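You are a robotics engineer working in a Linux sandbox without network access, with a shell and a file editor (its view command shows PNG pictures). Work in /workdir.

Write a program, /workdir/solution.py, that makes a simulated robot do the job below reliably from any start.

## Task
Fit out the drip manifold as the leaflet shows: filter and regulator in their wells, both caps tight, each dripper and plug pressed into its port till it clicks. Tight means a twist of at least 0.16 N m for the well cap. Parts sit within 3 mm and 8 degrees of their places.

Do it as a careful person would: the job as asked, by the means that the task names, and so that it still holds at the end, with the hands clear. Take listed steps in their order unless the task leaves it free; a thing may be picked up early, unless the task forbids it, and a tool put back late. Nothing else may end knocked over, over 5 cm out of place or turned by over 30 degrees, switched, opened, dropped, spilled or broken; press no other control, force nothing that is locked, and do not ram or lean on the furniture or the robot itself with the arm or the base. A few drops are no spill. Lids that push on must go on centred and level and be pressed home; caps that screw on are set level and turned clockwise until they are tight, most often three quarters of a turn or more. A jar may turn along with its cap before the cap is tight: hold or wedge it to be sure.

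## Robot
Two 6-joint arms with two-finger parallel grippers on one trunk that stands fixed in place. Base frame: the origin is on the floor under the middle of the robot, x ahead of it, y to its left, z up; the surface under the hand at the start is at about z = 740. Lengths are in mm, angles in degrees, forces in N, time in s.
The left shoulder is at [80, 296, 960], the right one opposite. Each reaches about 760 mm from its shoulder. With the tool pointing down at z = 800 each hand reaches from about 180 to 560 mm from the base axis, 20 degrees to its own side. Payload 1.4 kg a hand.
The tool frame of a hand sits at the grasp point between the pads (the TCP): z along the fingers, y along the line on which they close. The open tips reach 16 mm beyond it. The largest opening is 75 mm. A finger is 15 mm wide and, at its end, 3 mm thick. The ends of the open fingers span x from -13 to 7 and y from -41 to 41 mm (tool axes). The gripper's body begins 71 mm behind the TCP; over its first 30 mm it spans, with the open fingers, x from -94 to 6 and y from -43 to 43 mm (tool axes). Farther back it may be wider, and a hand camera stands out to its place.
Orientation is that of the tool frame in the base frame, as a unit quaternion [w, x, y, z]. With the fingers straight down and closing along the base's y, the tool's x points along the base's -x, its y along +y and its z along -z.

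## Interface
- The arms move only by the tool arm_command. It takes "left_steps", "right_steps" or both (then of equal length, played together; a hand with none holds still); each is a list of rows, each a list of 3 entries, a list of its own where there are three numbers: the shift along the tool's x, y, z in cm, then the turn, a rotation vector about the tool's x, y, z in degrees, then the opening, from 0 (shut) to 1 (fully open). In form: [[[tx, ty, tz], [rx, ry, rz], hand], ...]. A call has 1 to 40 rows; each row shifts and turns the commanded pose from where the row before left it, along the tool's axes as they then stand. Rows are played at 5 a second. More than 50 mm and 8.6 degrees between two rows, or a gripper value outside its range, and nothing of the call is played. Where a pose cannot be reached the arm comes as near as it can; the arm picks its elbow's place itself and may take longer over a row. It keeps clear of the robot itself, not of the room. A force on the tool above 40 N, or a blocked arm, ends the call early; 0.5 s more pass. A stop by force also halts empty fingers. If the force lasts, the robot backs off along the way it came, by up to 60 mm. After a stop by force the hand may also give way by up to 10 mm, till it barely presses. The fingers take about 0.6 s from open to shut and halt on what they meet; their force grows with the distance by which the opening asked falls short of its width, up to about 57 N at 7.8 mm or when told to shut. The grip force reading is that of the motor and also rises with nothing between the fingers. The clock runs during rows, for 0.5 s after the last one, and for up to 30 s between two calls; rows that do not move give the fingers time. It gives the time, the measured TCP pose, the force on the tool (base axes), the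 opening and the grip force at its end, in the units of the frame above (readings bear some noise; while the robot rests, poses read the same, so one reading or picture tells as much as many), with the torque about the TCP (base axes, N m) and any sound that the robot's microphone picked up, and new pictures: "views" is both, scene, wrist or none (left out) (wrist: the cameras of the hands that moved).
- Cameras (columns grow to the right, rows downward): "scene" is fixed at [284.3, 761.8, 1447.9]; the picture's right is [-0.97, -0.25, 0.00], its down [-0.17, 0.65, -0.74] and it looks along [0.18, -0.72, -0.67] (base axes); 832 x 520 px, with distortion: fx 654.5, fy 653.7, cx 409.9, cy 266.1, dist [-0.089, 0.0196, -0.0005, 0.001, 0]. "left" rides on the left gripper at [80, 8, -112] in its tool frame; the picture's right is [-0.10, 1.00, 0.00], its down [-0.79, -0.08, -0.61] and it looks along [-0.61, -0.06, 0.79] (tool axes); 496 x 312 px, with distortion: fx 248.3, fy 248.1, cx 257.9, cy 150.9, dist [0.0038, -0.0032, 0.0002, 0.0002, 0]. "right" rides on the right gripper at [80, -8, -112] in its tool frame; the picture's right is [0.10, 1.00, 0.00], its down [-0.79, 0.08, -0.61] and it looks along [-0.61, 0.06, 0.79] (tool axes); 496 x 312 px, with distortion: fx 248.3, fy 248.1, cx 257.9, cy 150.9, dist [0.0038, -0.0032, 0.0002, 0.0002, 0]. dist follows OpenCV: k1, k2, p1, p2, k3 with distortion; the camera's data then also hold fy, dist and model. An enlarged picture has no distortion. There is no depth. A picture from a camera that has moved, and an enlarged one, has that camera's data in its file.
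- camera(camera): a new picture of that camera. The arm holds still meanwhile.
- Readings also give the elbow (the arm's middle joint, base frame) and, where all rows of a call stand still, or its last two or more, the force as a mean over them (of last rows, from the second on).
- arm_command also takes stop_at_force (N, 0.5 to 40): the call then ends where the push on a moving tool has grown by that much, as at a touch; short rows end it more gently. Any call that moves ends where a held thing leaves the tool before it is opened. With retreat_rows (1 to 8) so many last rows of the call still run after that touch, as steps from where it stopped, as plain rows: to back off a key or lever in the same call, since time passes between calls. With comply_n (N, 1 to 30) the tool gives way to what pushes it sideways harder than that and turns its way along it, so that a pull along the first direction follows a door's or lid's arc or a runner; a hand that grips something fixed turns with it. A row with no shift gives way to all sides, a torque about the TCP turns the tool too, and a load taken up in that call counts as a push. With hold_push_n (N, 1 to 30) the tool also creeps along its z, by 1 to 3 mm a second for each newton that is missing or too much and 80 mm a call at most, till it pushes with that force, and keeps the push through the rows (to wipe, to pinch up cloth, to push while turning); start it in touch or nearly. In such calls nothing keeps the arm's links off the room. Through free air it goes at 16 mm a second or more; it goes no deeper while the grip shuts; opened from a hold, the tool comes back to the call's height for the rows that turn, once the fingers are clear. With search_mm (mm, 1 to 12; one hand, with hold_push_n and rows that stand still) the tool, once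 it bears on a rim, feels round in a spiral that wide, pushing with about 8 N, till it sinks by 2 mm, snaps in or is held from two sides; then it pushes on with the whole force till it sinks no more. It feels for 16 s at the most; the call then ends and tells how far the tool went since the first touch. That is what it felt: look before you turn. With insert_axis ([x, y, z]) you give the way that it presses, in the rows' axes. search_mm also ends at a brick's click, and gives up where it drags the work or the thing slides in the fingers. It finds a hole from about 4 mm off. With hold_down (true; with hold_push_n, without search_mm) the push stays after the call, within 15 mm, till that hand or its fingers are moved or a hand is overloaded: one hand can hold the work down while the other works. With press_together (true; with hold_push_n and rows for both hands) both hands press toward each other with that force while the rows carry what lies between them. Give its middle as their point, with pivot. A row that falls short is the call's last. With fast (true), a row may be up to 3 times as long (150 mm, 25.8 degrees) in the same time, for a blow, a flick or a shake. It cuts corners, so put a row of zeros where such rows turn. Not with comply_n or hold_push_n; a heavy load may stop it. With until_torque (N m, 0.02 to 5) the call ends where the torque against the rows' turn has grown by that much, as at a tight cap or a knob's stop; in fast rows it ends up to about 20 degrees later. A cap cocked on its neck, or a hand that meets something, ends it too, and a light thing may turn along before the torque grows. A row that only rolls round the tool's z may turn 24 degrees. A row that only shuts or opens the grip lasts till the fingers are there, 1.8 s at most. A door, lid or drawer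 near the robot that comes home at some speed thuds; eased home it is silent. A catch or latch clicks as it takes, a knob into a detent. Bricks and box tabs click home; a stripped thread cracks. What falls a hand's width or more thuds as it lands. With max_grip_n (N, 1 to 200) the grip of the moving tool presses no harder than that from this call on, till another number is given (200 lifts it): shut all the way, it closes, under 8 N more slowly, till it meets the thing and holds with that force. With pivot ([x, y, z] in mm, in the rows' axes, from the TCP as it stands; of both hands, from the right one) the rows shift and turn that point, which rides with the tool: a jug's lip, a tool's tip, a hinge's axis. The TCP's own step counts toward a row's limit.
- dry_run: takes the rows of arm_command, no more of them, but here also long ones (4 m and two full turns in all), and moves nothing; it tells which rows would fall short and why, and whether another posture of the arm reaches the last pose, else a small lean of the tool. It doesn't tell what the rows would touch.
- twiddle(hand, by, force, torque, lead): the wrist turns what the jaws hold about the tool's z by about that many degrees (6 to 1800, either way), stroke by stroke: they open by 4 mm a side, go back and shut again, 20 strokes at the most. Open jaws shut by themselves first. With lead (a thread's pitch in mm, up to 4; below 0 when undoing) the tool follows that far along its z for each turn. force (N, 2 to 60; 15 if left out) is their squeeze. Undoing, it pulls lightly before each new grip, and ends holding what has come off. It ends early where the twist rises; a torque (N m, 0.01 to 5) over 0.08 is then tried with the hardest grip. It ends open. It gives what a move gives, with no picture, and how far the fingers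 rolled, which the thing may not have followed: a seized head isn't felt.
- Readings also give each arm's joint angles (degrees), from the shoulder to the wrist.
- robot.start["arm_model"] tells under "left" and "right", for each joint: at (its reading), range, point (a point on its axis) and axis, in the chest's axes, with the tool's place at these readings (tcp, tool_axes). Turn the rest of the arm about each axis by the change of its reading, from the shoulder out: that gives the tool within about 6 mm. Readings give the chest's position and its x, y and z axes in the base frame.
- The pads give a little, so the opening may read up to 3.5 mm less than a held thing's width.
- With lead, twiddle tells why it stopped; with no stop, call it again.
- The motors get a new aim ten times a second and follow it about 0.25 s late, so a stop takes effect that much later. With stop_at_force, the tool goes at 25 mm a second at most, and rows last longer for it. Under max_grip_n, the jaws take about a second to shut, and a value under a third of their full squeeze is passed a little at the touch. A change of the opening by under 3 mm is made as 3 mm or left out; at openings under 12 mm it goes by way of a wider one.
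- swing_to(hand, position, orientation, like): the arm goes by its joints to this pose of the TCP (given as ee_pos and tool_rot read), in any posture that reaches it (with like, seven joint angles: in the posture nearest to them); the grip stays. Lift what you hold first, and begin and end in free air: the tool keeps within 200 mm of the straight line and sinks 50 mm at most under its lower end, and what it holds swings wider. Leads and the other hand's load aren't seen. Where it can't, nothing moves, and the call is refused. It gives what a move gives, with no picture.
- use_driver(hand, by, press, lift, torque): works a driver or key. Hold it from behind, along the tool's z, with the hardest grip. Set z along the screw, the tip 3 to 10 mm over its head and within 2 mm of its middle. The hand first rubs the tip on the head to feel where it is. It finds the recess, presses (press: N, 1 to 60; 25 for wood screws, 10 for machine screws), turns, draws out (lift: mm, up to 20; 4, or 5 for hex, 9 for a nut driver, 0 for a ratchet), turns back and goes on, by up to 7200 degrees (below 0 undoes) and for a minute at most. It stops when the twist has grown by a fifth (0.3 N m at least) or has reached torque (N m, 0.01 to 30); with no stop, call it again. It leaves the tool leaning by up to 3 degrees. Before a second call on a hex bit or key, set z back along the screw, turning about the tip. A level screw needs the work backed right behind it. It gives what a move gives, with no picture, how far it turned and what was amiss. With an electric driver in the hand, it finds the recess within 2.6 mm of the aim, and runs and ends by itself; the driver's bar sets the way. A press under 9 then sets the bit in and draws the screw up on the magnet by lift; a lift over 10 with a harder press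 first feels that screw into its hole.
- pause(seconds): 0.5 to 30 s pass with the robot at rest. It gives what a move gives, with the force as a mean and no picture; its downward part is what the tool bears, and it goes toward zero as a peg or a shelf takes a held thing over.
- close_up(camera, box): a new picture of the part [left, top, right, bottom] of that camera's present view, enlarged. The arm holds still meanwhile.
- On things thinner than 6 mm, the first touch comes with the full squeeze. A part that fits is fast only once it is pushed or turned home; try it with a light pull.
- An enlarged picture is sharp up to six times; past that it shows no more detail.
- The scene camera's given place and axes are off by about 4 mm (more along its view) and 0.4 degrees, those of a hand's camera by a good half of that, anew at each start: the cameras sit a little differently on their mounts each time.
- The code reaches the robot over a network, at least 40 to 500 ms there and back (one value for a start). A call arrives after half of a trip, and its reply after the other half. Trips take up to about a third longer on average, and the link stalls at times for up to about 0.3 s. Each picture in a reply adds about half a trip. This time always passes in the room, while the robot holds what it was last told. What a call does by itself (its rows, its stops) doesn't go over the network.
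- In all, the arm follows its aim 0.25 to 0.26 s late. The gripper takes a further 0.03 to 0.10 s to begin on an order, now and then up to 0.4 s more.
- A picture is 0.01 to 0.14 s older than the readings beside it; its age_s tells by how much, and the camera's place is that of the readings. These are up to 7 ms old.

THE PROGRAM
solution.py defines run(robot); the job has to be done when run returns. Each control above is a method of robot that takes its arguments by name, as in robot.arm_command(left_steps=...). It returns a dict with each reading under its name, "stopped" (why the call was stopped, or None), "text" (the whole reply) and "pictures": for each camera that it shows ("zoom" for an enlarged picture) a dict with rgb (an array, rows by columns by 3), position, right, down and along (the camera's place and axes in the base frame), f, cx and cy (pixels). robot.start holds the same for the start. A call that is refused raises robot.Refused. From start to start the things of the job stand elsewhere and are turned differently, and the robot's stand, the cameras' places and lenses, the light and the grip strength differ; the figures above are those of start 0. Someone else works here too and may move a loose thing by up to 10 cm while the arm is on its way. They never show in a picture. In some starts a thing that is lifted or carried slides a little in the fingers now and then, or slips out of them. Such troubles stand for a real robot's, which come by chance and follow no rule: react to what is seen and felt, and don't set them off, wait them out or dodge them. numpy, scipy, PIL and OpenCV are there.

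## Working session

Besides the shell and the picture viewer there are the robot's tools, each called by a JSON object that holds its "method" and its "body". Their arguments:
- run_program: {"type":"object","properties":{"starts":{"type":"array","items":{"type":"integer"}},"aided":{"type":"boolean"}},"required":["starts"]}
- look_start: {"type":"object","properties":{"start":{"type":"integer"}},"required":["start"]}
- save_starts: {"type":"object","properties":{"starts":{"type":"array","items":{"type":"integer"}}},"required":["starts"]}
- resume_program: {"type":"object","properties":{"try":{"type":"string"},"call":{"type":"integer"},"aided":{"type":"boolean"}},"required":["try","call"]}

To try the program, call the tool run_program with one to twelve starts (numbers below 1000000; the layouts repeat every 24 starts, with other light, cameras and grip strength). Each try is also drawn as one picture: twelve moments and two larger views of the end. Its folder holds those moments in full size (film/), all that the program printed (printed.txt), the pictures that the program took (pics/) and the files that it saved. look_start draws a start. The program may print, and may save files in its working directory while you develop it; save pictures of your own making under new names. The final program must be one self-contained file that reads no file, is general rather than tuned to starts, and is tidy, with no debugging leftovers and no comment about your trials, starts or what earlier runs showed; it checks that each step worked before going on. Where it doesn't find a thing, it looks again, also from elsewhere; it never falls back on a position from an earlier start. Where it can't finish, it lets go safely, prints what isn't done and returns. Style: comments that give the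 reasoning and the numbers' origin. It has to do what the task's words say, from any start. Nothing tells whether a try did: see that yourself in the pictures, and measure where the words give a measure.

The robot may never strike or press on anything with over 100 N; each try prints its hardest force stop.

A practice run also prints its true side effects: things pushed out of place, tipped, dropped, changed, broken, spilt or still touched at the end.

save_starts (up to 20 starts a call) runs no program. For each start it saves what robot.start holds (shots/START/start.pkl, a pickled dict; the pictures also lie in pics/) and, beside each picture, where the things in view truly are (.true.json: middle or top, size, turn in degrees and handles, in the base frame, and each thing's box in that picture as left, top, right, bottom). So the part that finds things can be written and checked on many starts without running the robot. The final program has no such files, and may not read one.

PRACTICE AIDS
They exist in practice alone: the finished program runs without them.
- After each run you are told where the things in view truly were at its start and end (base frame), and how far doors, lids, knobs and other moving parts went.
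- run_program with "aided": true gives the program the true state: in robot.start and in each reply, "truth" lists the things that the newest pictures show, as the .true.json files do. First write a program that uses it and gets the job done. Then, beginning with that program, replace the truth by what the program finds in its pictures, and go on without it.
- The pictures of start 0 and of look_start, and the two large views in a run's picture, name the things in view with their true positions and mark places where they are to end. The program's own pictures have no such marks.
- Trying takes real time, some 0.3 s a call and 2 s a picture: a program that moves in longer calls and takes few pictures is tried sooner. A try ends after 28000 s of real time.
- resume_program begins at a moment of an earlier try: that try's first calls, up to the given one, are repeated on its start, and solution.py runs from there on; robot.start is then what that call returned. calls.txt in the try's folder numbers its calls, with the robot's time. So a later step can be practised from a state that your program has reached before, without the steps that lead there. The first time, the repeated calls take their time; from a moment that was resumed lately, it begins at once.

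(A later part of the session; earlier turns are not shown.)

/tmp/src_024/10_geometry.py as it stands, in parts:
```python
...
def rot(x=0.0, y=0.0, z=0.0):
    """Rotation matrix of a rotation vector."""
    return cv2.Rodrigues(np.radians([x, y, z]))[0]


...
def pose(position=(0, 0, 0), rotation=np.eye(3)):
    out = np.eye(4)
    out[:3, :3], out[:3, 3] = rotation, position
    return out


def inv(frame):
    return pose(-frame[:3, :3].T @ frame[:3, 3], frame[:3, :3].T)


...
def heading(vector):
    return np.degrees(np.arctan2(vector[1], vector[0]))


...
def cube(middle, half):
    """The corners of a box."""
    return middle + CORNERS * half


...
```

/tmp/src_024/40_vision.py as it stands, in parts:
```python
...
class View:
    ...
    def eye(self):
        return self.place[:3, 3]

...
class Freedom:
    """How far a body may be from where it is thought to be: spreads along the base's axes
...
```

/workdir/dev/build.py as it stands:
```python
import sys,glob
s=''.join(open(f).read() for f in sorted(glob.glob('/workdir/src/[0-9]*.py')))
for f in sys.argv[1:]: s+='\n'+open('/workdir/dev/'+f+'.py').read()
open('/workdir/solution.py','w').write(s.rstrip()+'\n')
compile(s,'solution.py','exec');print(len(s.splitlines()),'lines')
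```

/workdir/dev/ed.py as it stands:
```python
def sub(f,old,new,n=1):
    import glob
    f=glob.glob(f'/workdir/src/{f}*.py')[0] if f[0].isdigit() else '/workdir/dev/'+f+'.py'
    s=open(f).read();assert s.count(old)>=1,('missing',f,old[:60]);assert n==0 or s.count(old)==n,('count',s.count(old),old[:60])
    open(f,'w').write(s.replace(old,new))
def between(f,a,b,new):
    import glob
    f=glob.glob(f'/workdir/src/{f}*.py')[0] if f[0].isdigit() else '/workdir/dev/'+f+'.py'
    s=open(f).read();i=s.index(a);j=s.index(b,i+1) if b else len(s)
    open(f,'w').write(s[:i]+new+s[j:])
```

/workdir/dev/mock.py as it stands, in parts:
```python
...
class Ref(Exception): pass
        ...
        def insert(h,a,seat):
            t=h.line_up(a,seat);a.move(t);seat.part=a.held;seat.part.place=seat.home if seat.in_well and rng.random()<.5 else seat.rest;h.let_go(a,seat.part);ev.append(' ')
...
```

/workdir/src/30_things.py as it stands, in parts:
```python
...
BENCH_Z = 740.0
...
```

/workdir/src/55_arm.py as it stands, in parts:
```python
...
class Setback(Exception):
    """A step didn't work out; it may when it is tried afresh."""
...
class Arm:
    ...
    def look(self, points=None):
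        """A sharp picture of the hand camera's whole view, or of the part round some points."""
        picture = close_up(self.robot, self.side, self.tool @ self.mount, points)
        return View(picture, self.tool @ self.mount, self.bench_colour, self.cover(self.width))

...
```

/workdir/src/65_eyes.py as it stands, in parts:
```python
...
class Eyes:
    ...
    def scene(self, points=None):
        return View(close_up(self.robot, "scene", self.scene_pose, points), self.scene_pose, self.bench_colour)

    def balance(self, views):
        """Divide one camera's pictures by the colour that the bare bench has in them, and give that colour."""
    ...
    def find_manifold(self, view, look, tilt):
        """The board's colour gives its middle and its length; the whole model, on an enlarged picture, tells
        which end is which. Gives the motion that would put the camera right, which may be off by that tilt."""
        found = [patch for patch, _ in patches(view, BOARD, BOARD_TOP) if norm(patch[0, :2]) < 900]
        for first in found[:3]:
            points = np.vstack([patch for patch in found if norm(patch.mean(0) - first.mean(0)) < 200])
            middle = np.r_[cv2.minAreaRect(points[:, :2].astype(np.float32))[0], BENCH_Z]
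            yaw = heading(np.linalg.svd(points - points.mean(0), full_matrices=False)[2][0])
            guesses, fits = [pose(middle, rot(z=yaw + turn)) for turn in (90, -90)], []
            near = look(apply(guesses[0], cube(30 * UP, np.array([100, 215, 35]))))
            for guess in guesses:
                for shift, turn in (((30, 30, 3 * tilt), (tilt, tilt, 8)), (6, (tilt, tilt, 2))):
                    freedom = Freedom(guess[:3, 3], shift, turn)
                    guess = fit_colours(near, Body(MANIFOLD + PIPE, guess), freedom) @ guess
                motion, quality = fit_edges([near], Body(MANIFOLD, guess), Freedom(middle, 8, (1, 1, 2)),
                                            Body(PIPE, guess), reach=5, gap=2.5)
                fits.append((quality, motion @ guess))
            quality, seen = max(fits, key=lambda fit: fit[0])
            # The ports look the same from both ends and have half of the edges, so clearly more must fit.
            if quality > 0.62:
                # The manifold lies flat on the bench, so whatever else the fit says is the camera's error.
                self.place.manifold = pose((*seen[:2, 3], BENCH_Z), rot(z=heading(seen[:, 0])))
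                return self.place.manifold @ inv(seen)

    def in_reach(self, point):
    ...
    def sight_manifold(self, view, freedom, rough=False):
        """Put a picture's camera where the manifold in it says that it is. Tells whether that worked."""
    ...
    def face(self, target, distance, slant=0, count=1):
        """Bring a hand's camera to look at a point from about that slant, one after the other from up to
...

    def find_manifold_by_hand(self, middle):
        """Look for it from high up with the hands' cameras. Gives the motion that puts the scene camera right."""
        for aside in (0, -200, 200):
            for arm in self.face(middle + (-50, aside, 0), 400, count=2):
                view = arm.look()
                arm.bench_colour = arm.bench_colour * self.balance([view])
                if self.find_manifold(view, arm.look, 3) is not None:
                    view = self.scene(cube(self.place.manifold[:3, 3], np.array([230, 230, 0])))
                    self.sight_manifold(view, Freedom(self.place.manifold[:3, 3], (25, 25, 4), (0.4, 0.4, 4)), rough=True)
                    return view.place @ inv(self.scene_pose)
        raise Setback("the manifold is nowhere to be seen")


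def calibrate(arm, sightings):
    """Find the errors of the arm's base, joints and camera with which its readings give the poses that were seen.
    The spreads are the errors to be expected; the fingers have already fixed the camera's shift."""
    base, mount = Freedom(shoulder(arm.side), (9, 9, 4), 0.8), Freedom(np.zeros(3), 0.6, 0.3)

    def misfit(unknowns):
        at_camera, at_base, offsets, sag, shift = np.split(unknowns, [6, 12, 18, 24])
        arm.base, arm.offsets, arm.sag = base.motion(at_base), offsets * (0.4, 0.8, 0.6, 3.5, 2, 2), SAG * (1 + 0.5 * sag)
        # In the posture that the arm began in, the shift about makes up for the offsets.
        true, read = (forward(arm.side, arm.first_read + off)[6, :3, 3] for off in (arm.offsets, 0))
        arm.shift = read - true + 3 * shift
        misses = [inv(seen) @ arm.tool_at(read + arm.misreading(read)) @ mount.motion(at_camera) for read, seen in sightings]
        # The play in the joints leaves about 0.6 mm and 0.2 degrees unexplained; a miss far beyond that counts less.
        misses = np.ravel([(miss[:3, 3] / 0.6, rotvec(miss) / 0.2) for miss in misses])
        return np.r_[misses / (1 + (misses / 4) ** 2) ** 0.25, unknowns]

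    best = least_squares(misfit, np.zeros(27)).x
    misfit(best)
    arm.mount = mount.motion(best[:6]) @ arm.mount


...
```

```bash
cd /workdir; cat > /tmp/e.py <<'EOF'
import sys;sys.path.insert(0,'dev')
from ed import *
sub('65','''                # The manifold lies flat on the bench, so whatever else the fit says is the camera's error.
                self.place.manifold = pose((*seen[:2, 3], BENCH_Z), rot(z=heading(seen[:, 0])))
                return self.place.manifold @ inv(seen)
''','''                return self.lay_manifold(seen)

    def lay_manifold(self, seen):
        """It lies flat on the bench, so whatever else a camera says of its pose is that camera's error."""
        self.place.manifold = pose((*seen[:2, 3], BENCH_Z), rot(z=heading(seen[:, 0])))
        return self.place.manifold @ inv(seen)
''')
between('65','    def find_manifold_by_hand(','\n\ndef calibrate','''    def find_manifold_by_hand(self, middle):
        """Look for it from high up with the hands' cameras. An arm's readings are still some degrees off,
        so the scene camera has the last word if it sees it there too. Gives the motion that puts that camera right."""
        place = self.place
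        for aside in (0, -200, 200):
            for arm in self.face(middle + (-50, aside, 0), 400, count=2):
                view = arm.look()
                arm.bench_colour = arm.bench_colour * self.balance([view])
                if self.find_manifold(view, arm.look, 3) is not None:
                    view = self.scene(cube(place.manifold[:3, 3], np.array([230, 230, 0])))
                    if self.sight_manifold(view, Freedom(place.manifold[:3, 3], (25, 25, 4), (0.4, 0.4, 4)), rough=True):
                        return self.lay_manifold(self.scene_pose @ inv(view.place) @ place.manifold)
        if place.manifold is None:
            raise Setback("the manifold is nowhere to be seen")
        return np.eye(4)
''')
EOF
python /tmp/e.py; python dev/build.py x0 probe trace; cd dev; export OMP_NUM_THREADS=1 OPENBLAS_NUM_THREADS=1; (python mock.py 0 > /tmp/mock0.txt 2>&1 &)
```

```text
2322 lines
```

{"method": "run_program", "body": {"starts": [70,96,97,98,99,101,102,103,104,108,109,117], "aided": true}}

```text
start 70: the program ran to its end; ended at 1758 s after 1031 calls; force stops 0; side effects: none; picture: runs/031_start70/film.png
truly, at the start (base frame, mm): mesh filter middle [466.0, -49.0, 767.0], turned 162.0 degrees; pressure regulator middle [427.0, -80.0, 767.0], turned -102.0 degrees; well cap middle [539.0, -179.0, 756.0], turned -3.0 degrees; well cap middle [726.0, -253.0, 756.0], turned 57.0 degrees; red dripper middle [117.0, -594.0, 751.0], turned -21.0 degrees; blue dripper middle [246.0, -448.0, 751.0], turned -30.0 degrees; blanking plug middle [233.0, -315.0, 749.0], turned 69.0 degrees; green dripper middle [304.0, -655.0, 751.0], turned 168.0 degrees; green dripper middle [81.0, -457.0, 751.0], turned 102.0 degrees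; blanking plug middle [500.0, -469.0, 749.0], turned 49.0 degrees; red dripper middle [432.0, -446.0, 751.0], turned -76.0 degrees; blue dripper middle [412.0, -501.0, 751.0], turned -167.0 degrees; dripper block middle [219.0, -544.0, 749.0], turned -135.0 degrees; leaflet middle [674.0, -540.0, 873.0], turned -141.0 degrees
truly, at the end (base frame, mm): mesh filter middle [493.0, -255.0, 793.0], turned 111.0 degrees; pressure regulator middle [441.0, -308.0, 793.0], turned -94.0 degrees; well cap middle [442.0, -308.0, 810.0], turned -4.0 degrees; well cap middle [494.0, -256.0, 810.0], turned -1.0 degrees; red dripper middle [378.0, -335.0, 796.0], turned 120.0 degrees; blue dripper middle [321.0, -465.0, 796.0], turned -163.0 degrees; blanking plug middle [383.0, -403.0, 793.0], turned -135.0 degrees; green dripper middle [284.0, -429.0, 796.0], turned -134.0 degrees; green dripper middle [414.0, -372.0, 796.0], turned -174.0 degrees; blanking plug middle [315.0, -397.0, 793.0], turned 124.0 degrees; red dripper middle [352.0, -434.0, 796.0], turned -154.0 degrees; blue dripper middle [346.0, -366.0, 796.0], turned 115.0 degrees; dripper block middle [219.0, -544.0, 749.0], turned -135.0 degrees
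Trying again: the right arm stopped: out of reach
Trying again: the right arm stopped: out of reach
All parts are fitted.

start 96: the program ran to its end; ended at 1971 s after 1063 calls; force stops 0; side effects: none; picture: runs/031_start96/film.png
truly, at the start (base frame, mm): mesh filter middle [575.0, 145.0, 767.0], turned -97.0 degrees; pressure regulator middle [356.0, 163.0, 767.0], turned 32.0 degrees; well cap middle [468.0, 322.0, 756.0], turned -89.0 degrees; well cap middle [294.0, 281.0, 756.0], turned -178.0 degrees; red dripper middle [347.0, 9.0, 751.0], turned -76.0 degrees; blue dripper middle [361.0, 77.0, 751.0], turned 53.0 degrees; blanking plug middle [398.0, -41.0, 749.0], turned -164.0 degrees; green dripper middle [349.0, -55.0, 751.0], turned 92.0 degrees; green dripper middle [640.0, -232.0, 751.0], turned 83.0 degrees; blanking plug middle [534.0, -101.0, 749.0], turned 73.0 degrees; red dripper middle [543.0, -279.0, 751.0], turned 90.0 degrees; blue dripper middle [623.0, -17.0, 751.0], turned -165.0 degrees; dripper block middle [490.0, -180.0, 749.0], turned -90.0 degrees
truly, at the end (base frame, mm): mesh filter middle [479.0, 218.0, 794.0], turned -53.0 degrees; pressure regulator middle [480.0, 145.0, 793.0], turned 97.0 degrees; well cap middle [480.0, 218.0, 810.0], turned -66.0 degrees; well cap middle [480.0, 145.0, 810.0], turned -119.0 degrees; red dripper middle [506.0, -8.0, 796.0], turned -68.0 degrees; blue dripper middle [454.0, 36.0, 796.0], turned -170.0 degrees; blanking plug middle [506.0, 36.0, 793.0], turned 138.0 degrees; green dripper middle [454.0, -52.0, 796.0], turned -172.0 degrees; green dripper middle [506.0, 80.0, 796.0], turned 38.0 degrees; blanking plug middle [454.0, -8.0, 793.0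], turned 163.0 degrees; red dripper middle [454.0, 80.0, 796.0], turned -176.0 degrees; blue dripper middle [506.0, -52.0, 796.0], turned 174.0 degrees
Trying again: a green dripper isn't where it was
All parts are fitted.

start 97: the program ran to its end; ended at 1944 s after 997 calls; force stops 0; side effects: none; picture: runs/031_start97/film.png
truly, at the start (base frame, mm): mesh filter middle [392.0, 302.0, 767.0], turned -115.0 degrees; pressure regulator middle [520.0, 104.0, 767.0], turned 37.0 degrees; well cap middle [253.0, 98.0, 756.0], turned 170.0 degrees; well cap middle [609.0, 104.0, 756.0], turned -60.0 degrees; red dripper middle [648.0, -269.0, 751.0], turned -80.0 degrees; blue dripper middle [589.0, -94.0, 751.0], turned 124.0 degrees; blanking plug middle [589.0, -301.0, 749.0], turned 23.0 degrees; green dripper middle [369.0, -136.0, 751.0], turned 168.0 degrees; green dripper middle [348.0, -245.0, 751.0], turned -49.0 degrees; blanking plug middle [601.0, -176.0, 749.0], turned 17.0 degrees; red dripper middle [341.0, -426.0, 751.0], turned -61.0 degrees; blue dripper middle [364.0, -343.0, 751.0], turned -29.0 degrees; dripper block middle [490.0, -380.0, 749.0], turned -90.0 degrees
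truly, at the end (base frame, mm): mesh filter middle [480.0, 18.0, 793.0], turned -84.0 degrees; pressure regulator middle [480.0, -56.0, 793.0], turned -22.0 degrees; well cap middle [480.0, 18.0, 810.0], turned 105.0 degrees; well cap middle [480.0, -55.0, 810.0], turned -88.0 degrees; red dripper middle [454.0, -120.0, 796.0], turned 155.0 degrees; blue dripper middle [506.0, -252.0, 796.0], turned 153.0 degrees; blanking plug middle [506.0, -164.0, 793.0], turned -156.0 degrees; green dripper middle [454.0, -252.0, 796.0], turned -95.0 degrees; green dripper middle [506.0, -120.0, 796.0], turned 179.0 degrees; blanking plug middle [454.0, -208.0, 793.0], turned 165.0 degrees; red dripper middle [506.0, -208.0, 796.0], turned -124.0 degrees; blue dripper middle [454.0, -164.0, 796.0], turned -111.0 degrees
All parts are fitted.

start 98: the program ran to its end; ended at 1983 s after 993 calls; force stops 0; side effects: none; picture: runs/031_start98/film.png
truly, at the start (base frame, mm): mesh filter middle [315.0, 261.0, 767.0], turned -33.0 degrees; pressure regulator middle [711.0, 261.0, 767.0], turned 127.0 degrees; well cap middle [591.0, 66.0, 756.0], turned -156.0 degrees; well cap middle [265.0, -15.0, 756.0], turned 12.0 degrees; red dripper middle [552.0, -440.0, 751.0], turned 133.0 degrees; blue dripper middle [557.0, -247.0, 751.0], turned -5.0 degrees; blanking plug middle [591.0, -45.0, 749.0], turned 75.0 degrees; green dripper middle [352.0, -44.0, 751.0], turned 79.0 degrees; green dripper middle [339.0, -347.0, 751.0], turned -31.0 degrees; blanking plug middle [602.0, -106.0, 749.0], turned -128.0 degrees; red dripper middle [349.0, -91.0, 751.0], turned 56.0 degrees; blue dripper middle [594.0, -412.0, 751.0], turned -11.0 degrees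; dripper block middle [490.0, -330.0, 749.0], turned -90.0 degrees
truly, at the end (base frame, mm): mesh filter middle [480.0, 68.0, 793.0], turned 142.0 degrees; pressure regulator middle [480.0, -5.0, 793.0], turned 64.0 degrees; well cap middle [480.0, -5.0, 810.0], turned -171.0 degrees; well cap middle [480.0, 68.0, 810.0], turned 103.0 degrees; red dripper middle [506.0, -158.0, 796.0], turned -87.0 degrees; blue dripper middle [506.0, -202.0, 796.0], turned 160.0 degrees; blanking plug middle [454.0, -158.0, 793.0], turned -124.0 degrees; green dripper middle [506.0, -70.0, 796.0], turned 104.0 degrees; green dripper middle [454.0, -202.0, 796.0], turned 151.0 degrees; blanking plug middle [506.0, -114.0, 793.0], turned -44.0 degrees; red dripper middle [454.0, -70.0, 796.0], turned -158.0 degrees; blue dripper middle [454.0, -114.0, 796.0], turned -135.0 degrees
Trying again: the plug sits badly in the fingers
All parts are fitted.

start 99: the program ran to its end; ended at 1987 s after 980 calls; force stops 0; side effects: none; picture: runs/031_start99/film.png
truly, at the start (base frame, mm): mesh filter middle [337.0, 117.0, 767.0], turned 17.0 degrees; pressure regulator middle [496.0, 390.0, 767.0], turned -67.0 degrees; well cap middle [311.0, 295.0, 756.0], turned 160.0 degrees; well cap middle [422.0, 473.0, 756.0], turned 62.0 degrees; red dripper middle [336.0, -245.0, 751.0], turned -127.0 degrees; blue dripper middle [371.0, -95.0, 751.0], turned 31.0 degrees; blanking plug middle [623.0, -145.0, 749.0], turned 106.0 degrees; green dripper middle [605.0, -83.0, 751.0], turned 100.0 degrees; green dripper middle [350.0, -9.0, 751.0], turned -120.0 degrees; blanking plug middle [647.0, -266.0, 749.0], turned -114.0 degrees; red dripper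 middle [379.0, -13.0, 751.0], turned 179.0 degrees; blue dripper middle [493.0, -269.0, 751.0], turned 145.0 degrees; dripper block middle [490.0, -180.0, 749.0], turned -90.0 degrees
truly, at the end (base frame, mm): mesh filter middle [481.0, 218.0, 793.0], turned 100.0 degrees; pressure regulator middle [480.0, 145.0, 793.0], turned -120.0 degrees; well cap middle [480.0, 145.0, 810.0], turned -146.0 degrees; well cap middle [480.0, 218.0, 810.0], turned -28.0 degrees; red dripper middle [454.0, 80.0, 796.0], turned 166.0 degrees; blue dripper middle [454.0, 36.0, 796.0], turned -156.0 degrees; blanking plug middle [454.0, -8.0, 793.0], turned 169.0 degrees; green dripper middle [506.0, 80.0, 796.0], turned -179.0 degrees; green dripper middle [454.0, -52.0, 796.0], turned -114.0 degrees; blanking plug middle [506.0, 36.0, 793.0], turned 133.0 degrees; red dripper middle [506.0, -8.0, 796.0], turned 93.0 degrees; blue dripper middle [506.0, -52.0, 796.0], turned -65.0 degrees
Trying again: the left arm stopped: stopped in row 1 (left hand): the held thing left the tool; the commanded pose is now the measured one
All parts are fitted.

start 101: the program ran to its end; ended at 1590 s after 894 calls; force stops 0; side effects: none; picture: runs/031_start101/film.png
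truly, at the start (base frame, mm): mesh filter middle [671.0, 264.0, 767.0], turned 87.0 degrees; pressure regulator middle [611.0, 257.0, 767.0], turned 153.0 degrees; well cap middle [331.0, -56.0, 756.0], turned -42.0 degrees; well cap middle [543.0, 225.0, 756.0], turned 19.0 degrees; red dripper middle [371.0, -180.0, 751.0], turned 51.0 degrees; blue dripper middle [449.0, -435.0, 751.0], turned 74.0 degrees; blanking plug middle [463.0, -251.0, 749.0], turned -47.0 degrees; green dripper middle [574.0, -78.0, 752.0], turned 1.0 degrees; green dripper middle [359.0, -126.0, 751.0], turned 162.0 degrees; blanking plug middle [628.0, -209.0, 749.0], turned 70.0 degrees; red dripper middle [376.0, -246.0, 751.0], turned -73.0 degrees; blue dripper middle [571.0, -400.0, 751.0], turned -95.0 degrees; dripper block middle [490.0, -330.0, 749.0], turned -90.0 degrees
truly, at the end (base frame, mm): well cap middle [480.0, -5.0, 810.0], turned 14.0 degrees; well cap middle [480.0, 68.0, 810.0], turned 42.0 degrees; red dripper middle [506.0, -158.0, 796.0], turned -139.0 degrees; blue dripper middle [454.0, -114.0, 796.0], turned -113.0 degrees; blanking plug middle [506.0, -114.0, 793.0], turned -162.0 degrees; green dripper middle [506.0, -70.0, 796.0], turned -64.0 degrees; green dripper middle [454.0, -202.0, 796.0], turned -89.0 degrees; blanking plug middle [454.0, -158.0, 793.0], turned 168.0 degrees; red dripper middle [454.0, -70.0, 796.0], turned 160.0 degrees; blue dripper middle [506.0, -202.0, 796.0], turned -176.0 degrees
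All parts are fitted.

start 102: the program ran to its end; ended at 1895 s after 964 calls; force stops 0; side effects: none; picture: runs/031_start102/film.png
truly, at the start (base frame, mm): mesh filter middle [634.0, 253.0, 767.0], turned -170.0 degrees; well cap middle [455.0, 386.0, 756.0], turned 167.0 degrees; well cap middle [621.0, 91.0, 756.0], turned -74.0 degrees; red dripper middle [341.0, 115.0, 751.0], turned 132.0 degrees; blue dripper middle [414.0, -293.0, 751.0], turned 165.0 degrees; blanking plug middle [471.0, -308.0, 749.0], turned 7.0 degrees; green dripper middle [634.0, -181.0, 751.0], turned -78.0 degrees; green dripper middle [648.0, -139.0, 751.0], turned -75.0 degrees; blanking plug middle [357.0, -219.0, 749.0], turned -34.0 degrees; red dripper middle [464.0, -99.0, 751.0], turned 65.0 degrees; blue dripper middle [622.0, -241.0, 751.0], turned 163.0 degrees; dripper block middle [490.0, -180.0, 749.0], turned -90.0 degrees
truly, at the end (base frame, mm): well cap middle [480.0, 218.0, 810.0], turned -171.0 degrees; well cap middle [480.0, 145.0, 810.0], turned -40.0 degrees; red dripper middle [454.0, 80.0, 796.0], turned -136.0 degrees; blue dripper middle [454.0, 36.0, 796.0], turned 160.0 degrees; blanking plug middle [506.0, 36.0, 793.0], turned -153.0 degrees; green dripper middle [454.0, -52.0, 796.0], turned 108.0 degrees; green dripper middle [506.0, 80.0, 796.0], turned 177.0 degrees; blanking plug middle [454.0, -8.0, 793.0], turned -170.0 degrees; red dripper middle [506.0, -8.0, 796.0], turned -155.0 degrees; blue dripper middle [506.0, -52.0, 796.0], turned -67.0 degrees
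Trying again: a cap isn't where it was
All parts are fitted.

start 103: the program ran to its end; ended at 1991 s after 910 calls; force stops 0; side effects: none; picture: runs/031_start103/film.png
truly, at the start (base frame, mm): mesh filter middle [449.0, 330.0, 767.0], turned -82.0 degrees; pressure regulator middle [443.0, 488.0, 767.0], turned -34.0 degrees; well cap middle [424.0, 253.0, 756.0], turned 140.0 degrees; well cap middle [357.0, 352.0, 756.0], turned -178.0 degrees; red dripper middle [326.0, -45.0, 751.0], turned -62.0 degrees; blue dripper middle [451.0, -323.0, 751.0], turned 156.0 degrees; blanking plug middle [660.0, 24.0, 749.0], turned -52.0 degrees; green dripper middle [588.0, -10.0, 751.0], turned 176.0 degrees; green dripper middle [595.0, -54.0, 751.0], turned 138.0 degrees; blanking plug middle [622.0, -117.0, 749.0], turned -155.0 degrees; red dripper middle [333.0, -218.0, 751.0], turned 54.0 degrees; blue dripper middle [372.0, -16.0, 751.0], turned 65.0 degrees; dripper block middle [490.0, -230.0, 749.0], turned -90.0 degrees
truly, at the end (base frame, mm): mesh filter middle [479.0, 168.0, 793.0], turned -53.0 degrees; pressure regulator middle [479.0, 95.0, 793.0], turned -49.0 degrees; well cap middle [480.0, 168.0, 810.0], turned -169.0 degrees; well cap middle [480.0, 95.0, 810.0], turned -144.0 degrees; red dripper middle [506.0, -58.0, 796.0], turned -170.0 degrees; blue dripper middle [506.0, -102.0, 796.0], turned -93.0 degrees; blanking plug middle [454.0, -58.0, 793.0], turned -158.0 degrees; green dripper middle [506.0, 30.0, 796.0], turned -159.0 degrees; green dripper middle [454.0, -102.0, 796.0], turned -159.0 degrees; blanking plug middle [506.0, -14.0, 793.0], turned 167.0 degrees; red dripper middle [454.0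, 30.0, 796.0], turned -165.0 degrees; blue dripper middle [454.0, -14.0, 796.0], turned -172.0 degrees
All parts are fitted.

start 104: the program ran to its end; ended at 1904 s after 902 calls; force stops 0; side effects: none; picture: runs/031_start104/film.png
truly, at the start (base frame, mm): mesh filter middle [520.0, 206.0, 767.0], turned 95.0 degrees; pressure regulator middle [610.0, 78.0, 767.0], turned -91.0 degrees; well cap middle [607.0, -189.0, 756.0], turned 1.0 degrees; well cap middle [587.0, 162.0, 756.0], turned 27.0 degrees; red dripper middle [596.0, -482.0, 751.0], turned -162.0 degrees; blue dripper middle [352.0, -402.0, 751.0], turned 134.0 degrees; blanking plug middle [297.0, -265.0, 749.0], turned 161.0 degrees; green dripper middle [569.0, -95.0, 751.0], turned 159.0 degrees; green dripper middle [436.0, -485.0, 751.0], turned -100.0 degrees; blanking plug middle [492.0, -547.0, 749.0], turned 77.0 degrees; red dripper middle [377.0, -305.0, 751.0], turned -123.0 degrees; blue dripper middle [608.0, -361.0, 751.0], turned 164.0 degrees; dripper block middle [490.0, -380.0, 749.0], turned -90.0 degrees
truly, at the end (base frame, mm): pressure regulator middle [480.0, -55.0, 793.0], turned -123.0 degrees; well cap middle [480.0, -55.0, 810.0], turned 14.0 degrees; well cap middle [480.0, 18.0, 810.0], turned 31.0 degrees; red dripper middle [454.0, -120.0, 796.0], turned 162.0 degrees; blue dripper middle [506.0, -252.0, 796.0], turned -97.0 degrees; blanking plug middle [454.0, -208.0, 793.0], turned 159.0 degrees; green dripper middle [454.0, -252.0, 796.0], turned -116.0 degrees; green dripper middle [506.0, -120.0, 796.0], turned 169.0 degrees; blanking plug middle [506.0, -164.0, 793.0], turned 172.0 degrees; red dripper middle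 [506.0, -208.0, 796.0], turned 148.0 degrees; blue dripper middle [454.0, -164.0, 796.0], turned -108.0 degrees
All parts are fitted.

start 108: the program ran to its end; ended at 2258 s after 1047 calls; force stops 0; side effects: none; picture: runs/031_start108/film.png
truly, at the start (base frame, mm): mesh filter middle [587.0, 178.0, 767.0], turned 151.0 degrees; pressure regulator middle [520.0, 363.0, 767.0], turned -157.0 degrees; well cap middle [358.0, 40.0, 756.0], turned -18.0 degrees; well cap middle [496.0, 303.0, 756.0], turned -56.0 degrees; red dripper middle [326.0, -126.0, 751.0], turned 77.0 degrees; blue dripper middle [345.0, -200.0, 751.0], turned 89.0 degrees; blanking plug middle [622.0, 80.0, 749.0], turned 5.0 degrees; green dripper middle [339.0, -72.0, 751.0], turned -117.0 degrees; green dripper middle [444.0, -283.0, 751.0], turned -5.0 degrees; blanking plug middle [516.0, -313.0, 749.0], turned -148.0 degrees; red dripper middle [651.0, -130.0, 751.0], turned -55.0 degrees; blue dripper middle [619.0, -199.0, 751.0], turned 32.0 degrees; dripper block middle [490.0, -180.0, 749.0], turned -90.0 degrees
truly, at the end (base frame, mm): mesh filter middle [481.0, 217.0, 793.0], turned 100.0 degrees; pressure regulator middle [480.0, 145.0, 793.0], turned 173.0 degrees; well cap middle [480.0, 218.0, 810.0], turned 30.0 degrees; well cap middle [480.0, 145.0, 810.0], turned -149.0 degrees; red dripper middle [506.0, -8.0, 796.0], turned -172.0 degrees; blue dripper middle [454.0, 36.0, 796.0], turned -112.0 degrees; blanking plug middle [506.0, 36.0, 793.0], turned -173.0 degrees; green dripper middle [454.0, -52.0, 796.0], turned -66.0 degrees; green dripper middle [506.0, 80.0, 796.0], turned 170.0 degrees; blanking plug middle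 [454.0, -8.0, 793.0], turned -162.0 degrees; red dripper middle [454.0, 80.0, 796.0], turned -156.0 degrees; blue dripper middle [506.0, -52.0, 796.0], turned 170.0 degrees
All parts are fitted.

start 109: the program ran to its end; ended at 1968 s after 1002 calls; force stops 0; side effects: none; picture: runs/031_start109/film.png
truly, at the start (base frame, mm): mesh filter middle [641.0, 283.0, 767.0], turned 27.0 degrees; pressure regulator middle [380.0, 394.0, 767.0], turned 116.0 degrees; well cap middle [291.0, 221.0, 756.0], turned 89.0 degrees; well cap middle [371.0, 319.0, 756.0], turned 49.0 degrees; red dripper middle [329.0, 92.0, 751.0], turned -33.0 degrees; blue dripper middle [417.0, -290.0, 751.0], turned 104.0 degrees; blanking plug middle [682.0, -46.0, 749.0], turned 155.0 degrees; green dripper middle [492.0, -280.0, 751.0], turned -9.0 degrees; green dripper middle [581.0, 4.0, 751.0], turned 95.0 degrees; blanking plug middle [335.0, -212.0, 749.0], turned 99.0 degrees; red dripper middle [624.0, -187.0, 751.0], turned 52.0 degrees; blue dripper middle [392.0, 89.0, 751.0], turned -60.0 degrees; dripper block middle [490.0, -180.0, 749.0], turned -90.0 degrees
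truly, at the end (base frame, mm): mesh filter middle [480.0, 218.0, 793.0], turned 64.0 degrees; pressure regulator middle [479.0, 145.0, 793.0], turned 139.0 degrees; well cap middle [480.0, 145.0, 810.0], turned 164.0 degrees; well cap middle [480.0, 218.0, 810.0], turned 110.0 degrees; red dripper middle [454.0, 80.0, 796.0], turned 166.0 degrees; blue dripper middle [454.0, 36.0, 796.0], turned -153.0 degrees; blanking plug middle [506.0, 36.0, 793.0], turned 10.0 degrees; green dripper middle [506.0, 80.0, 796.0], turned -171.0 degrees; green dripper middle [454.0, -52.0, 796.0], turned -138.0 degrees; blanking plug middle [454.0, -8.0, 793.0], turned -173.0 degrees; red dripper middle [506.0, -8.0, 796.0], turned 177.0 degrees; blue dripper middle [506.0, -52.0, 796.0], turned 176.0 degrees
Trying again: a plug isn't where it was
Trying again: a plug isn't where it was
All parts are fitted.

start 117: the program ran to its end; ended at 2003 s after 1056 calls; force stops 0; side effects: none; picture: runs/031_start117/film.png
truly, at the start (base frame, mm): mesh filter middle [337.0, 314.0, 767.0], turned 20.0 degrees; pressure regulator middle [642.0, 135.0, 767.0], turned 131.0 degrees; well cap middle [654.0, 22.0, 756.0], turned 156.0 degrees; well cap middle [280.0, 29.0, 756.0], turned 36.0 degrees; red dripper middle [349.0, -123.0, 751.0], turned -109.0 degrees; blue dripper middle [594.0, -249.0, 751.0], turned 96.0 degrees; blanking plug middle [204.0, -366.0, 749.0], turned 163.0 degrees; green dripper middle [376.0, -29.0, 751.0], turned 41.0 degrees; green dripper middle [634.0, -292.0, 751.0], turned 146.0 degrees; blanking plug middle [747.0, -338.0, 749.0], turned -119.0 degrees; red dripper middle [529.0, -294.0, 753.0], turned -150.0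 degrees; blue dripper middle [605.0, -180.0, 751.0], turned -159.0 degrees; dripper block middle [490.0, -380.0, 749.0], turned -90.0 degrees
truly, at the end (base frame, mm): mesh filter middle [480.0, 18.0, 794.0], turned -100.0 degrees; well cap middle [480.0, 18.0, 810.0], turned -174.0 degrees; well cap middle [480.0, -55.0, 810.0], turned -48.0 degrees; red dripper middle [454.0, -120.0, 796.0], turned 135.0 degrees; blue dripper middle [454.0, -164.0, 796.0], turned -151.0 degrees; blanking plug middle [506.0, -164.0, 793.0], turned 179.0 degrees; green dripper middle [506.0, -120.0, 796.0], turned -171.0 degrees; green dripper middle [454.0, -252.0, 796.0], turned -117.0 degrees; blanking plug middle [454.0, -208.0, 793.0], turned 176.0 degrees; red dripper middle [506.0, -208.0, 796.0], turned 54.0 degrees; blue dripper middle [506.0, -252.0, 796.0], turned 152.0 degrees
Trying again: a blue dripper isn't where it was
All parts are fitted.
```

```bash
cd /workdir; grep -c . /tmp/mock0.txt; grep "SETB\|Error" /tmp/mock0.txt | cut -c1-300; for d in runs/029_* runs/031_*; do echo "$d snaps $(grep -c 'heard:.*snap' $d/log.txt) other: $(grep -o 'heard:[^]]*' $d/log.txt | grep -v snap | tr '\n' ' ') tw $(grep -h 'twists n' $d/log.txt | sed 's/.*median //; s/\[.*, \([^,]*, [^,]*\)\]/\1/' | tr '\n' '|') $(tail -1 $d/log.txt | sed 's/.*END//')"; done
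```

```text
24
runs/029_start100 snaps 8 other:  tw 0.10 0.39, 0.59|0.10 0.32, 0.57|  real 1672 s cpu 202 s pics 135
runs/029_start81 snaps 8 other:  tw 0.09 0.37, 0.71|0.10 0.38, 0.76|  real 1776 s cpu 224 s pics 146
runs/029_start82 snaps 8 other:  tw 0.10 0.34, 0.54|0.10 0.36, 0.72|  real 1923 s cpu 276 s pics 147
runs/029_start83 snaps 8 other:  tw 0.10 0.4, 0.68|0.10 0.36, 0.54|  real 1879 s cpu 254 s pics 148
runs/029_start86 snaps 8 other:  tw 0.12 0.39, 0.56|0.12 0.34, 0.62|  real 1658 s cpu 194 s pics 137
runs/029_start87 snaps 8 other:  tw 0.10 0.4, 0.89|0.11 0.49, 0.91|  real 1843 s cpu 247 s pics 152
runs/029_start88 snaps 8 other:  tw 0.12 0.39, 0.7|0.11 0.42, 0.64|  real 1763 s cpu 215 s pics 138
runs/029_start89 snaps 8 other:  tw 0.10 0.37, 0.6|0.10 0.38, 0.6|  real 1797 s cpu 204 s pics 155
runs/029_start91 snaps 8 other:  tw 0.11 0.41, 0.82|0.10 0.48, 0.69|  real 1772 s cpu 217 s pics 138
runs/029_start92 snaps 8 other:  tw 0.10 0.47, 0.85|0.10 0.44, 0.5|  real 1980 s cpu 266 s pics 153
runs/029_start94 snaps 3 other:  tw 0.10 0.34, 0.73|0.10 0.33, 0.58|  real 1240 s cpu 166 s pics 115
runs/029_start95 snaps 8 other:  tw 0.11 0.39, 0.73|0.11 0.5, 0.74|  real 2012 s cpu 282 s pics 148
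runs/031_start101 snaps 8 other:  tw 0.10 0.42, 0.59|0.11 0.4, 0.64|  real 1869 s cpu 209 s pics 134
runs/031_start102 snaps 8 other:  tw 0.09 0.39, 0.68|0.11 0.46, 0.83|  real 2158 s cpu 240 s pics 150
runs/031_start103 snaps 8 other:  tw 0.10 0.37, 0.56|0.11 0.4, 0.54|  real 2059 s cpu 219 s pics 134
runs/031_start104 snaps 8 other:  tw 0.11 0.41, 0.57|0.09 0.5, 0.6|  real 2141 s cpu 225 s pics 138
runs/031_start108 snaps 8 other:  tw 0.11 0.4, 0.62|0.11 0.4, 0.64|  real 2358 s cpu 240 s pics 142
runs/031_start109 snaps 8 other:  tw 0.12 0.39, 0.59|0.12 0.43, 0.62|  real 2278 s cpu 285 s pics 143
runs/031_start117 snaps 8 other:  tw 0.11 0.43, 0.62|0.10 0.44, 0.67|  real 2376 s cpu 296 s pics 156
runs/031_start70 snaps 8 other:  tw 0.10 0.41, 0.69|0.09 0.4, 0.63|  real 2157 s cpu 255 s pics 171
runs/031_start96 snaps 8 other:  tw 0.10 0.37, 0.5|0.11 0.45, 0.77|  real 2331 s cpu 291 s pics 148
runs/031_start97 snaps 8 other:  tw 0.10 0.43, 0.75|0.11 0.49, 0.76|  real 2328 s cpu 275 s pics 140
runs/031_start98 snaps 8 other:  tw 0.13 0.38, 0.68|0.11 0.37, 0.61|  real 2284 s cpu 267 s pics 145
runs/031_start99 snaps 8 other:  tw 0.11 0.45, 0.76|0.10 0.35, 0.59|  real 2286 s cpu 292 s pics 142
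```

```bash
cd /workdir; for r in 029_start86 029_start83 031_start99; do echo == $r; grep -B8 -A6 "SETBACK.*held thing left" runs/$r/log.txt | grep -v SETBACK | cut -c1-160; done
```

```text
== 029_start86
1347.0 #742   push 1.5 [-0.1 -1.8 -0.8] -> [ 0.2 -1.9 -0.7] tilt 1.9 TRUE [454.0, 36.0, 797.0] y-163 t2 [1.7, -1.9, 4.0]
1347.0 #743   inhand True q 0.72 moved [ 0.1  0.  -0.1] 0.1 deg w 20.8 ERR [-0.3 -1.6 -0.8] 0 o115
1347.0 #744 sight True q 0.73 [-0.13  1.71  0.66] [ 0.11 -0.17  0.37] o116
1354.6 #748   inserted tries 1 fast False TRUE [454.0, 36.0, 797.0] y-162 t0
1354.6 #748 PRESS blue dripper
1361.3 #750 sight True q 0.82 [-0.1  -0.35  1.84] [ 0.02 -0.13  0.12] o117
1361.3 #750   sits True blue dripper q 0.80 e 116 [-0.1  0.1  1.3] tilt 0.2 TRUE [454.0, 36.0, 797.0] y-162 t0 o118
1373.4 #757    < arm_command stopped in row 3 (left hand): the held thing left the tool; the commanded pose is now the measured one ['stopped in row 3 (left han
1379.6 #763 sight True q 0.79 [-0.7  -0.62 -0.57] [ 0.06  0.1  -0.03] o119
1379.6 #763   sits True blue dripper q 0.79 e 102 [-0.2 -0.1  1.2] tilt 0.4 TRUE [454.0, 36.0, 797.0] y-160 t0 o120
1379.6 #763 PRESS blue dripper
1382.6 #765 sight True q 0.75 [-0.34  0.55  0.59] [-0.07  0.11  0.09] o121
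1382.6 #765   sits True blue dripper q 0.77 e 109 [-0.2  0.2  0.9] tilt 0.2 TRUE [454.0, 36.0, 797.0] y-160 t0 o122
1392.1 #770   push 2 [-0.5 -0.2  1.3] [0.0, -0.1, 5.7]
== 029_start83
1542.0 #765   push 1.5 [-0.1 -0.4 -1.1] -> [ 0.   0.2 -0.9] tilt 0.1 TRUE [454.0, 136.0, 797.0] y-128 t1 [0.6, 0.4, 3.0]
1542.0 #766   inhand True q 0.66 moved [ 0.  -0.   0.1] 0.6 deg w 20.5 ERR [ 0.1  0.3 -1.2] -1 o125
1542.0 #767 sight True q 0.83 [-0.04  0.06  0.43] [0.07 0.   0.03] o126
1549.8 #771   inserted tries 1 fast False TRUE [454.0, 136.0, 797.0] y-128 t0
1549.8 #771 PRESS blue dripper
1556.4 #773 sight True q 0.78 [-0.04 -0.3   1.59] [ 0.   -0.07  0.07] o127
1556.4 #773   sits True blue dripper q 0.82 e 113 [-0.1  0.2  1.3] tilt 0.2 TRUE [454.0, 136.0, 797.0] y-128 t0 o128
1564.6 #777    < arm_command stopped in row 1 (left hand): the held thing left the tool; the commanded pose is now the measured one ['stopped in row 1 (left han
1571.3 #783 sight True q 0.79 [-0.08 -0.74 -0.7 ] [-0.08 -0.01  0.06] o129
1571.3 #783   sits True blue dripper q 0.83 e 110 [-0.2 -0.1  1.2] tilt 0.3 TRUE [454.0, 136.0, 797.0] y-130 t0 o130
1571.3 #783 PRESS blue dripper
1576.1 #785 sight True q 0.82 [-0.83 -0.09 -0.04] [ 0.11  0.14 -0.18] o131
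1576.1 #785   sits True blue dripper q 0.86 e 118 [-0.2  0.1  1.1] tilt 0.4 TRUE [454.0, 136.0, 797.0] y-130 t0 o132
1585.9 #790   push 2 [-0.4  1.1 -0. ] [1.9, -1.2, 6.9]
== 031_start99
1783.9 #877   push 1.5 [-0.6  0.3 -1.3] -> [ 0.3  0.  -0.4] tilt 0.5 TRUE [506.0, 36.0, 794.0] y140 t0 [-7.3, 3.9, 3.6]
1783.9 #877   inhand False q 0.84 moved [0. 0. 0.] 0.0 deg w 16.7 ERR [ 0.3 -0.1 -0.6] 1 o144
1783.9 #878 sight True q 0.80 [ 0.14 -0.15  0.15] [ 0.04  0.1  -0.08] o145
1789.9 #882   inserted tries 1 fast False TRUE [506.0, 36.0, 794.0] y139 t0
1789.9 #882 PRESS plug
1793.8 #884 sight True q 0.78 [-0.57  0.49 -0.09] [0.15 0.09 0.02] o146
1793.8 #884   sits True plug q 0.72 e 58 [-0.2 -0.   1. ] tilt 0.5 TRUE [506.0, 36.0, 794.0] y139 t0 o147
1800.4 #887    < arm_command stopped in row 1 (left hand): the held thing left the tool; the commanded pose is now the measured one ['stopped in row 1 (left han
1806.6 #893 sight True q 0.71 [-0.55 -0.15 -0.77] [0.06 0.13 0.14] o148
1806.6 #893   sits True plug q 0.83 e 60 [-0.   0.1  1. ] tilt 0.5 TRUE [506.0, 36.0, 794.0] y133 t0 o149
1806.6 #893 PRESS plug
1810.8 #895 sight True q 0.81 [-1.23  1.14 -0.1 ] [ 0.24  0.12 -0.08] o150
1810.8 #895   sits True plug q 0.76 e 57 [-0.1  0.3  1.1] tilt 0.7 TRUE [506.0, 36.0, 794.0] y133 t0 o151
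1826.6 #905   push 2 [-0.4  1.3  0.3] [0.1, 1.6, 3.8]
```

```bash
cd /workdir; for r in 029_start92 031_start98; do echo == $r; grep -B9 -A5 "SETBACK.*sits badly" runs/$r/log.txt | cut -c1-150; done; echo; grep -B2 "SETBACK.*isn't where" runs/029_start{100,87,91,92,95,83,81}/log.txt runs/031_*/log.txt | grep -v "SETBACK\|^--" | sed 's/runs.//; s/.log.txt//' | cut -c1-150
```

```text
== 029_start92
1741.8 #847   sits True blue dripper q 0.83 e 119 [-0.2 -0.   0.2] tilt 0.2 TRUE [454.0, -64.0, 796.0] y-177 t0 o141
1741.8 #847 PICK plug [ 257. -320.  749.] 0.62 right L-35 sl0 g55 sk0 open40 q[ 33.  34. 143.  20. -31. -60.]
1755.1 #849 rest plug q 0.87 at [ 257.6 -319.1  749.2] yaw 103 tilt 90.1 | TRUE err [ 1.6 -3.1  0.2] yaw -78.0 tilt 90 o142
1773.7 #861   settle n 10 1.3 [-1.75 -0.29 -0.52] [3.13 0.2  7.36] lags [[-1.3, -1.8, -0.2, -1.2, -0.2, -0.6], [0.2, 1.9, 0.5, -0.6, 3.2, 1.2]]
1779.2 #865   inhand True q 0.53 moved [-2.7 -0.3  4.3] 6.4 deg w 16.8 ERR [-0.1 -0.2 -3.8] 7 o143
1779.2 #865   picked w 16.8/18.0 F 50 vs plan [-3.58  1.63  4.53] 8.3 deg
1779.2 #865 INSERT plug [508. -67.] 0.86 right L58 sl8 gNone skNone open28 q[ 33.  36. 121. -32. -24.  25.]
1789.0 #868   inhand True q 0.65 moved [ 1.  -0.7 -1.2] 6.4 deg w 16.8 ERR [ 2.4  0.7 -0.9] -4 o144
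1794.7 #871   inhand True q 0.54 moved [ 3.9 -0.6 -5.1] 20.0 deg w 16.8 ERR [-3.4  1.4 -0.9] 13 o145
1794.7 #871 SETBACK in insert : the plug sits badly in the fingers
1798.7 #873   inhand True q 0.51 moved [-5.1  0.5  6.9] 6.3 deg w 16.8 ERR [ 5.5  1.1 -2.4] 7 o146
1798.7 #873 SET DOWN None
1812.5 #878     sd w57 [ 320. -349.  764.] TRUE [336.0, -348.0, 749.0] y-7 t90
1814.7 #879     sd w57 [ 328. -354.  810.] TRUE [336.0, -348.0, 749.0] y-7 t90
1815.7 #881 rest plug q 0.84 at [ 336.8 -349.6  748.9] yaw -97 tilt 90.1 | TRUE err [ 0.8 -1.6 -0.1] yaw -7.0 tilt 90 o147
== 031_start98
1643.1 #828   push 10 [-2.8 -0.9 -2.5] [1.5, 0.3, 15.0]
1648.7 #833 sight True q 0.76 [0.86 0.05 1.43] [ 0.11 -0.12 -0.16] o138
1648.7 #833   sits True blue dripper q 0.83 e 124 [-0.   0.3 -0.3] tilt 0.3 TRUE [506.0, -202.0, 796.0] y160 t0 o139
1648.7 #833 PICK plug [ 269. -286.  750.] 0.74 right L-30 sl-0 g60 sk0 open40 q[-18.  43. 117.  44.  19.  38.]
1661.2 #835 rest plug q 0.76 at [ 268.7 -285.7  749.5] yaw -60 tilt 89.8 | TRUE err [-7.3 -4.7  0.5] yaw -149.0 tilt 90 o140
1680.3 #847   settle n 10 1.3 [-1.8   1.16 -1.44] [-0.56  0.18 -2.01] lags [[-0.3, -1.8, -0.1, -1.7, -1.3, -1.2], [1.1, 2.9, 2.4, 0.3, 1.0, 0.7]]
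1686.2 #851   inhand False q 0.24 moved [0. 0. 0.] 0.0 deg w 16.4 ERR [ 13.2 -17.1  -0.3] -4 o141
1686.2 #851   picked w 16.4/18.0 F 60 vs plan [-15.35  -0.66  -9.13] 5.3 deg
1686.2 #851 INSERT plug [ 499. -120.] NO HOLD
1686.2 #851 SETBACK in insert : the plug sits badly in the fingers
1686.2 #852   inhand False q 0.22 moved [0. 0. 0.] 0.0 deg w 16.4 ERR [ 13.2 -17.1  -0.3] -4 o142
1686.2 #852 SET DOWN None
1704.0 #858     sd w56 [ 327. -246.  760.] TRUE [334.0, -256.0, 749.0] y3 t90
1706.0 #859     sd w57 [ 328. -246.  801.] TRUE [334.0, -256.0, 749.0] y3 t90
1707.0 #861 rest plug q 0.83 at [ 327.2 -262.   749.4] yaw 94 tilt 89.9 | TRUE err [-6.8 -6.   0.4] yaw 3.0 tilt 90 o143

029_start100-1501.2 #785 PICK plug [ 318. -187.  749.] 0.61 right L-25 sl-0 g65 sk0 open40 q[29. 53. 91. 62. -3. -8.]
029_start100-1512.4 #787 rest plug q 0.00 at [ 317.7 -187.   749. ] yaw 0 tilt 90.0 | TRUE err [-59.3  36.    0. ] yaw -30.0 tilt 90 o130
029_start87- 277.0 #122 PICK cap [519. 354. 755.] 0.80 left L29 sl-0 g30 sk0 open64 q[  3.  38. 108.  10.  16. -29.]
029_start87- 292.8 #124 rest cap q 0.00 at [519.5 354.3 755.5] yaw 0 tilt 0.0 | TRUE err [ 31.5 -55.7  -0.5] yaw -113.0 tilt 0 o046
029_start91-1676.8 #873 PICK plug [318. 122. 748.] 0.44 left L25 sl0 g-65 sk0 open40 q[-29.  27. 126.  28. -25.  90.]
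029_start91-1704.1 #878 rest plug q 0.00 at [318.  122.1 749. ] yaw 0 tilt 90.0 | TRUE err [42.  41.1  0. ] yaw 144.0 tilt 90 o146
029_start92-1015.6 #504 PICK red dripper [ 606. -126.  751.] 0.30 right L30 sl8 g-60 sk0 open36 q[ 22.  74.  38.  54. -28.  75.]
029_start92-1046.3 #507 rest red dripper q 0.00 at [ 606.1 -126.1  751. ] yaw 0 tilt 90.0 | TRUE err [-20.9 -59.1   0. ] yaw -120.0 tilt 90 o068
029_start95-1251.8 #611    < arm_command  ['stops so far: 1, the hardest at 40 N']
029_start95-1251.8 #612 rest red dripper q 0.00 at [647.1 -61.8 751. ] yaw 0 tilt 90.0 | TRUE err [39.1  7.2  0. ] yaw -142.0 tilt 90 o080
029_start95-1583.4 #763    < arm_command  ['stops so far: 1, the hardest at 40 N']
029_start95-1583.4 #764 rest green dripper q 0.00 at [596.9  32.2 751. ] yaw 0 tilt 90.0 | TRUE err [-35.1 -69.8   0. ] yaw -142.0 tilt 90 o108
029_start83- 164.5 #53 rest plug q 0.51 at [726.8 -71.  749.4] yaw 121 tilt 90.0 | TRUE err [-0.2 -1.   0.4] yaw -59.0 tilt 90 o026
029_start83- 180.2 #58 rest plug q 0.26 at [690.7 -33.6 751.4] yaw -94 tilt 89.9 | TRUE err [-7.3 45.4  2.4] yaw -118.0 tilt 90 o027
029_start81-1031.0 #567     sd w61 [ 302. -240.  807.] TRUE [316.0, -253.0, 751.0] y178 t90
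029_start81-1031.8 #569 rest red dripper q 0.00 at [ 280. -240.  751.] yaw 0 tilt 90.0 | TRUE err [-36.  13.   0.] yaw 178.0 tilt 90 o082
031_start102- 586.2 #298 PICK cap [617.  94. 755.] 0.79 left L45 sl0 g45 sk0 open64 q[-14.  66.  60.  17. -27.  31.]
031_start102- 595.1 #300 rest cap q 0.00 at [617.2  93.9 755.5] yaw 0 tilt 0.0 | TRUE err [-44.8 -56.1  -0.5] yaw -74.0 tilt 0 o064
031_start109-1757.4 #915 PICK plug [686. -45. 749.] 0.26 right L50 sl0 g140 sk45 open47 q[23. 71. 58.  3. -2.  2.]
031_start109-1770.0 #917 rest plug q 0.09 at [731.9 -32.6 745.1] yaw -2 tilt 90.0 | TRUE err [49.9 13.4 -3.9] yaw 155.0 tilt 90 o145
031_start109-1794.5 #922 rest plug q 0.68 at [684.9 -43.8 747.8] yaw -25 tilt 90.4 | TRUE err [ 2.9  2.2 -1.2] yaw 155.0 tilt 90 o147
031_start109-1812.2 #931 rest plug q 0.00 at [649.9 -43.8 749. ] yaw 0 tilt 90.0 | TRUE err [49.9 -1.8  0. ] yaw -142.0 tilt 90 o148
031_start117-1492.2 #792 PICK blue dripper [ 601. -174.  751.] 0.82 right L25 sl-0 g-65 sk0 open44 q[12. 63. 63. 31.  4. -8.]
031_start117-1506.2 #794 rest blue dripper q 0.02 at [ 624.6 -151.   750.9] yaw 100 tilt 90.0 | TRUE err [-15.4 -11.   -0.1] yaw -54.0 tilt 90 o120
031_start96-1232.8 #682 PICK green dripper [324. 236. 751.] 0.79 left L-35 sl-0 g55 sk0 open44 q[ 15.  40. 128.  23. -34. -72.]
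031_start96-1252.3 #686 rest green dripper q 0.13 at [342.5 248.8 751. ] yaw -1 tilt 90.0 | TRUE err [ 35.5 -43.2  -0. ] yaw -82.0 tilt 90 o098
```

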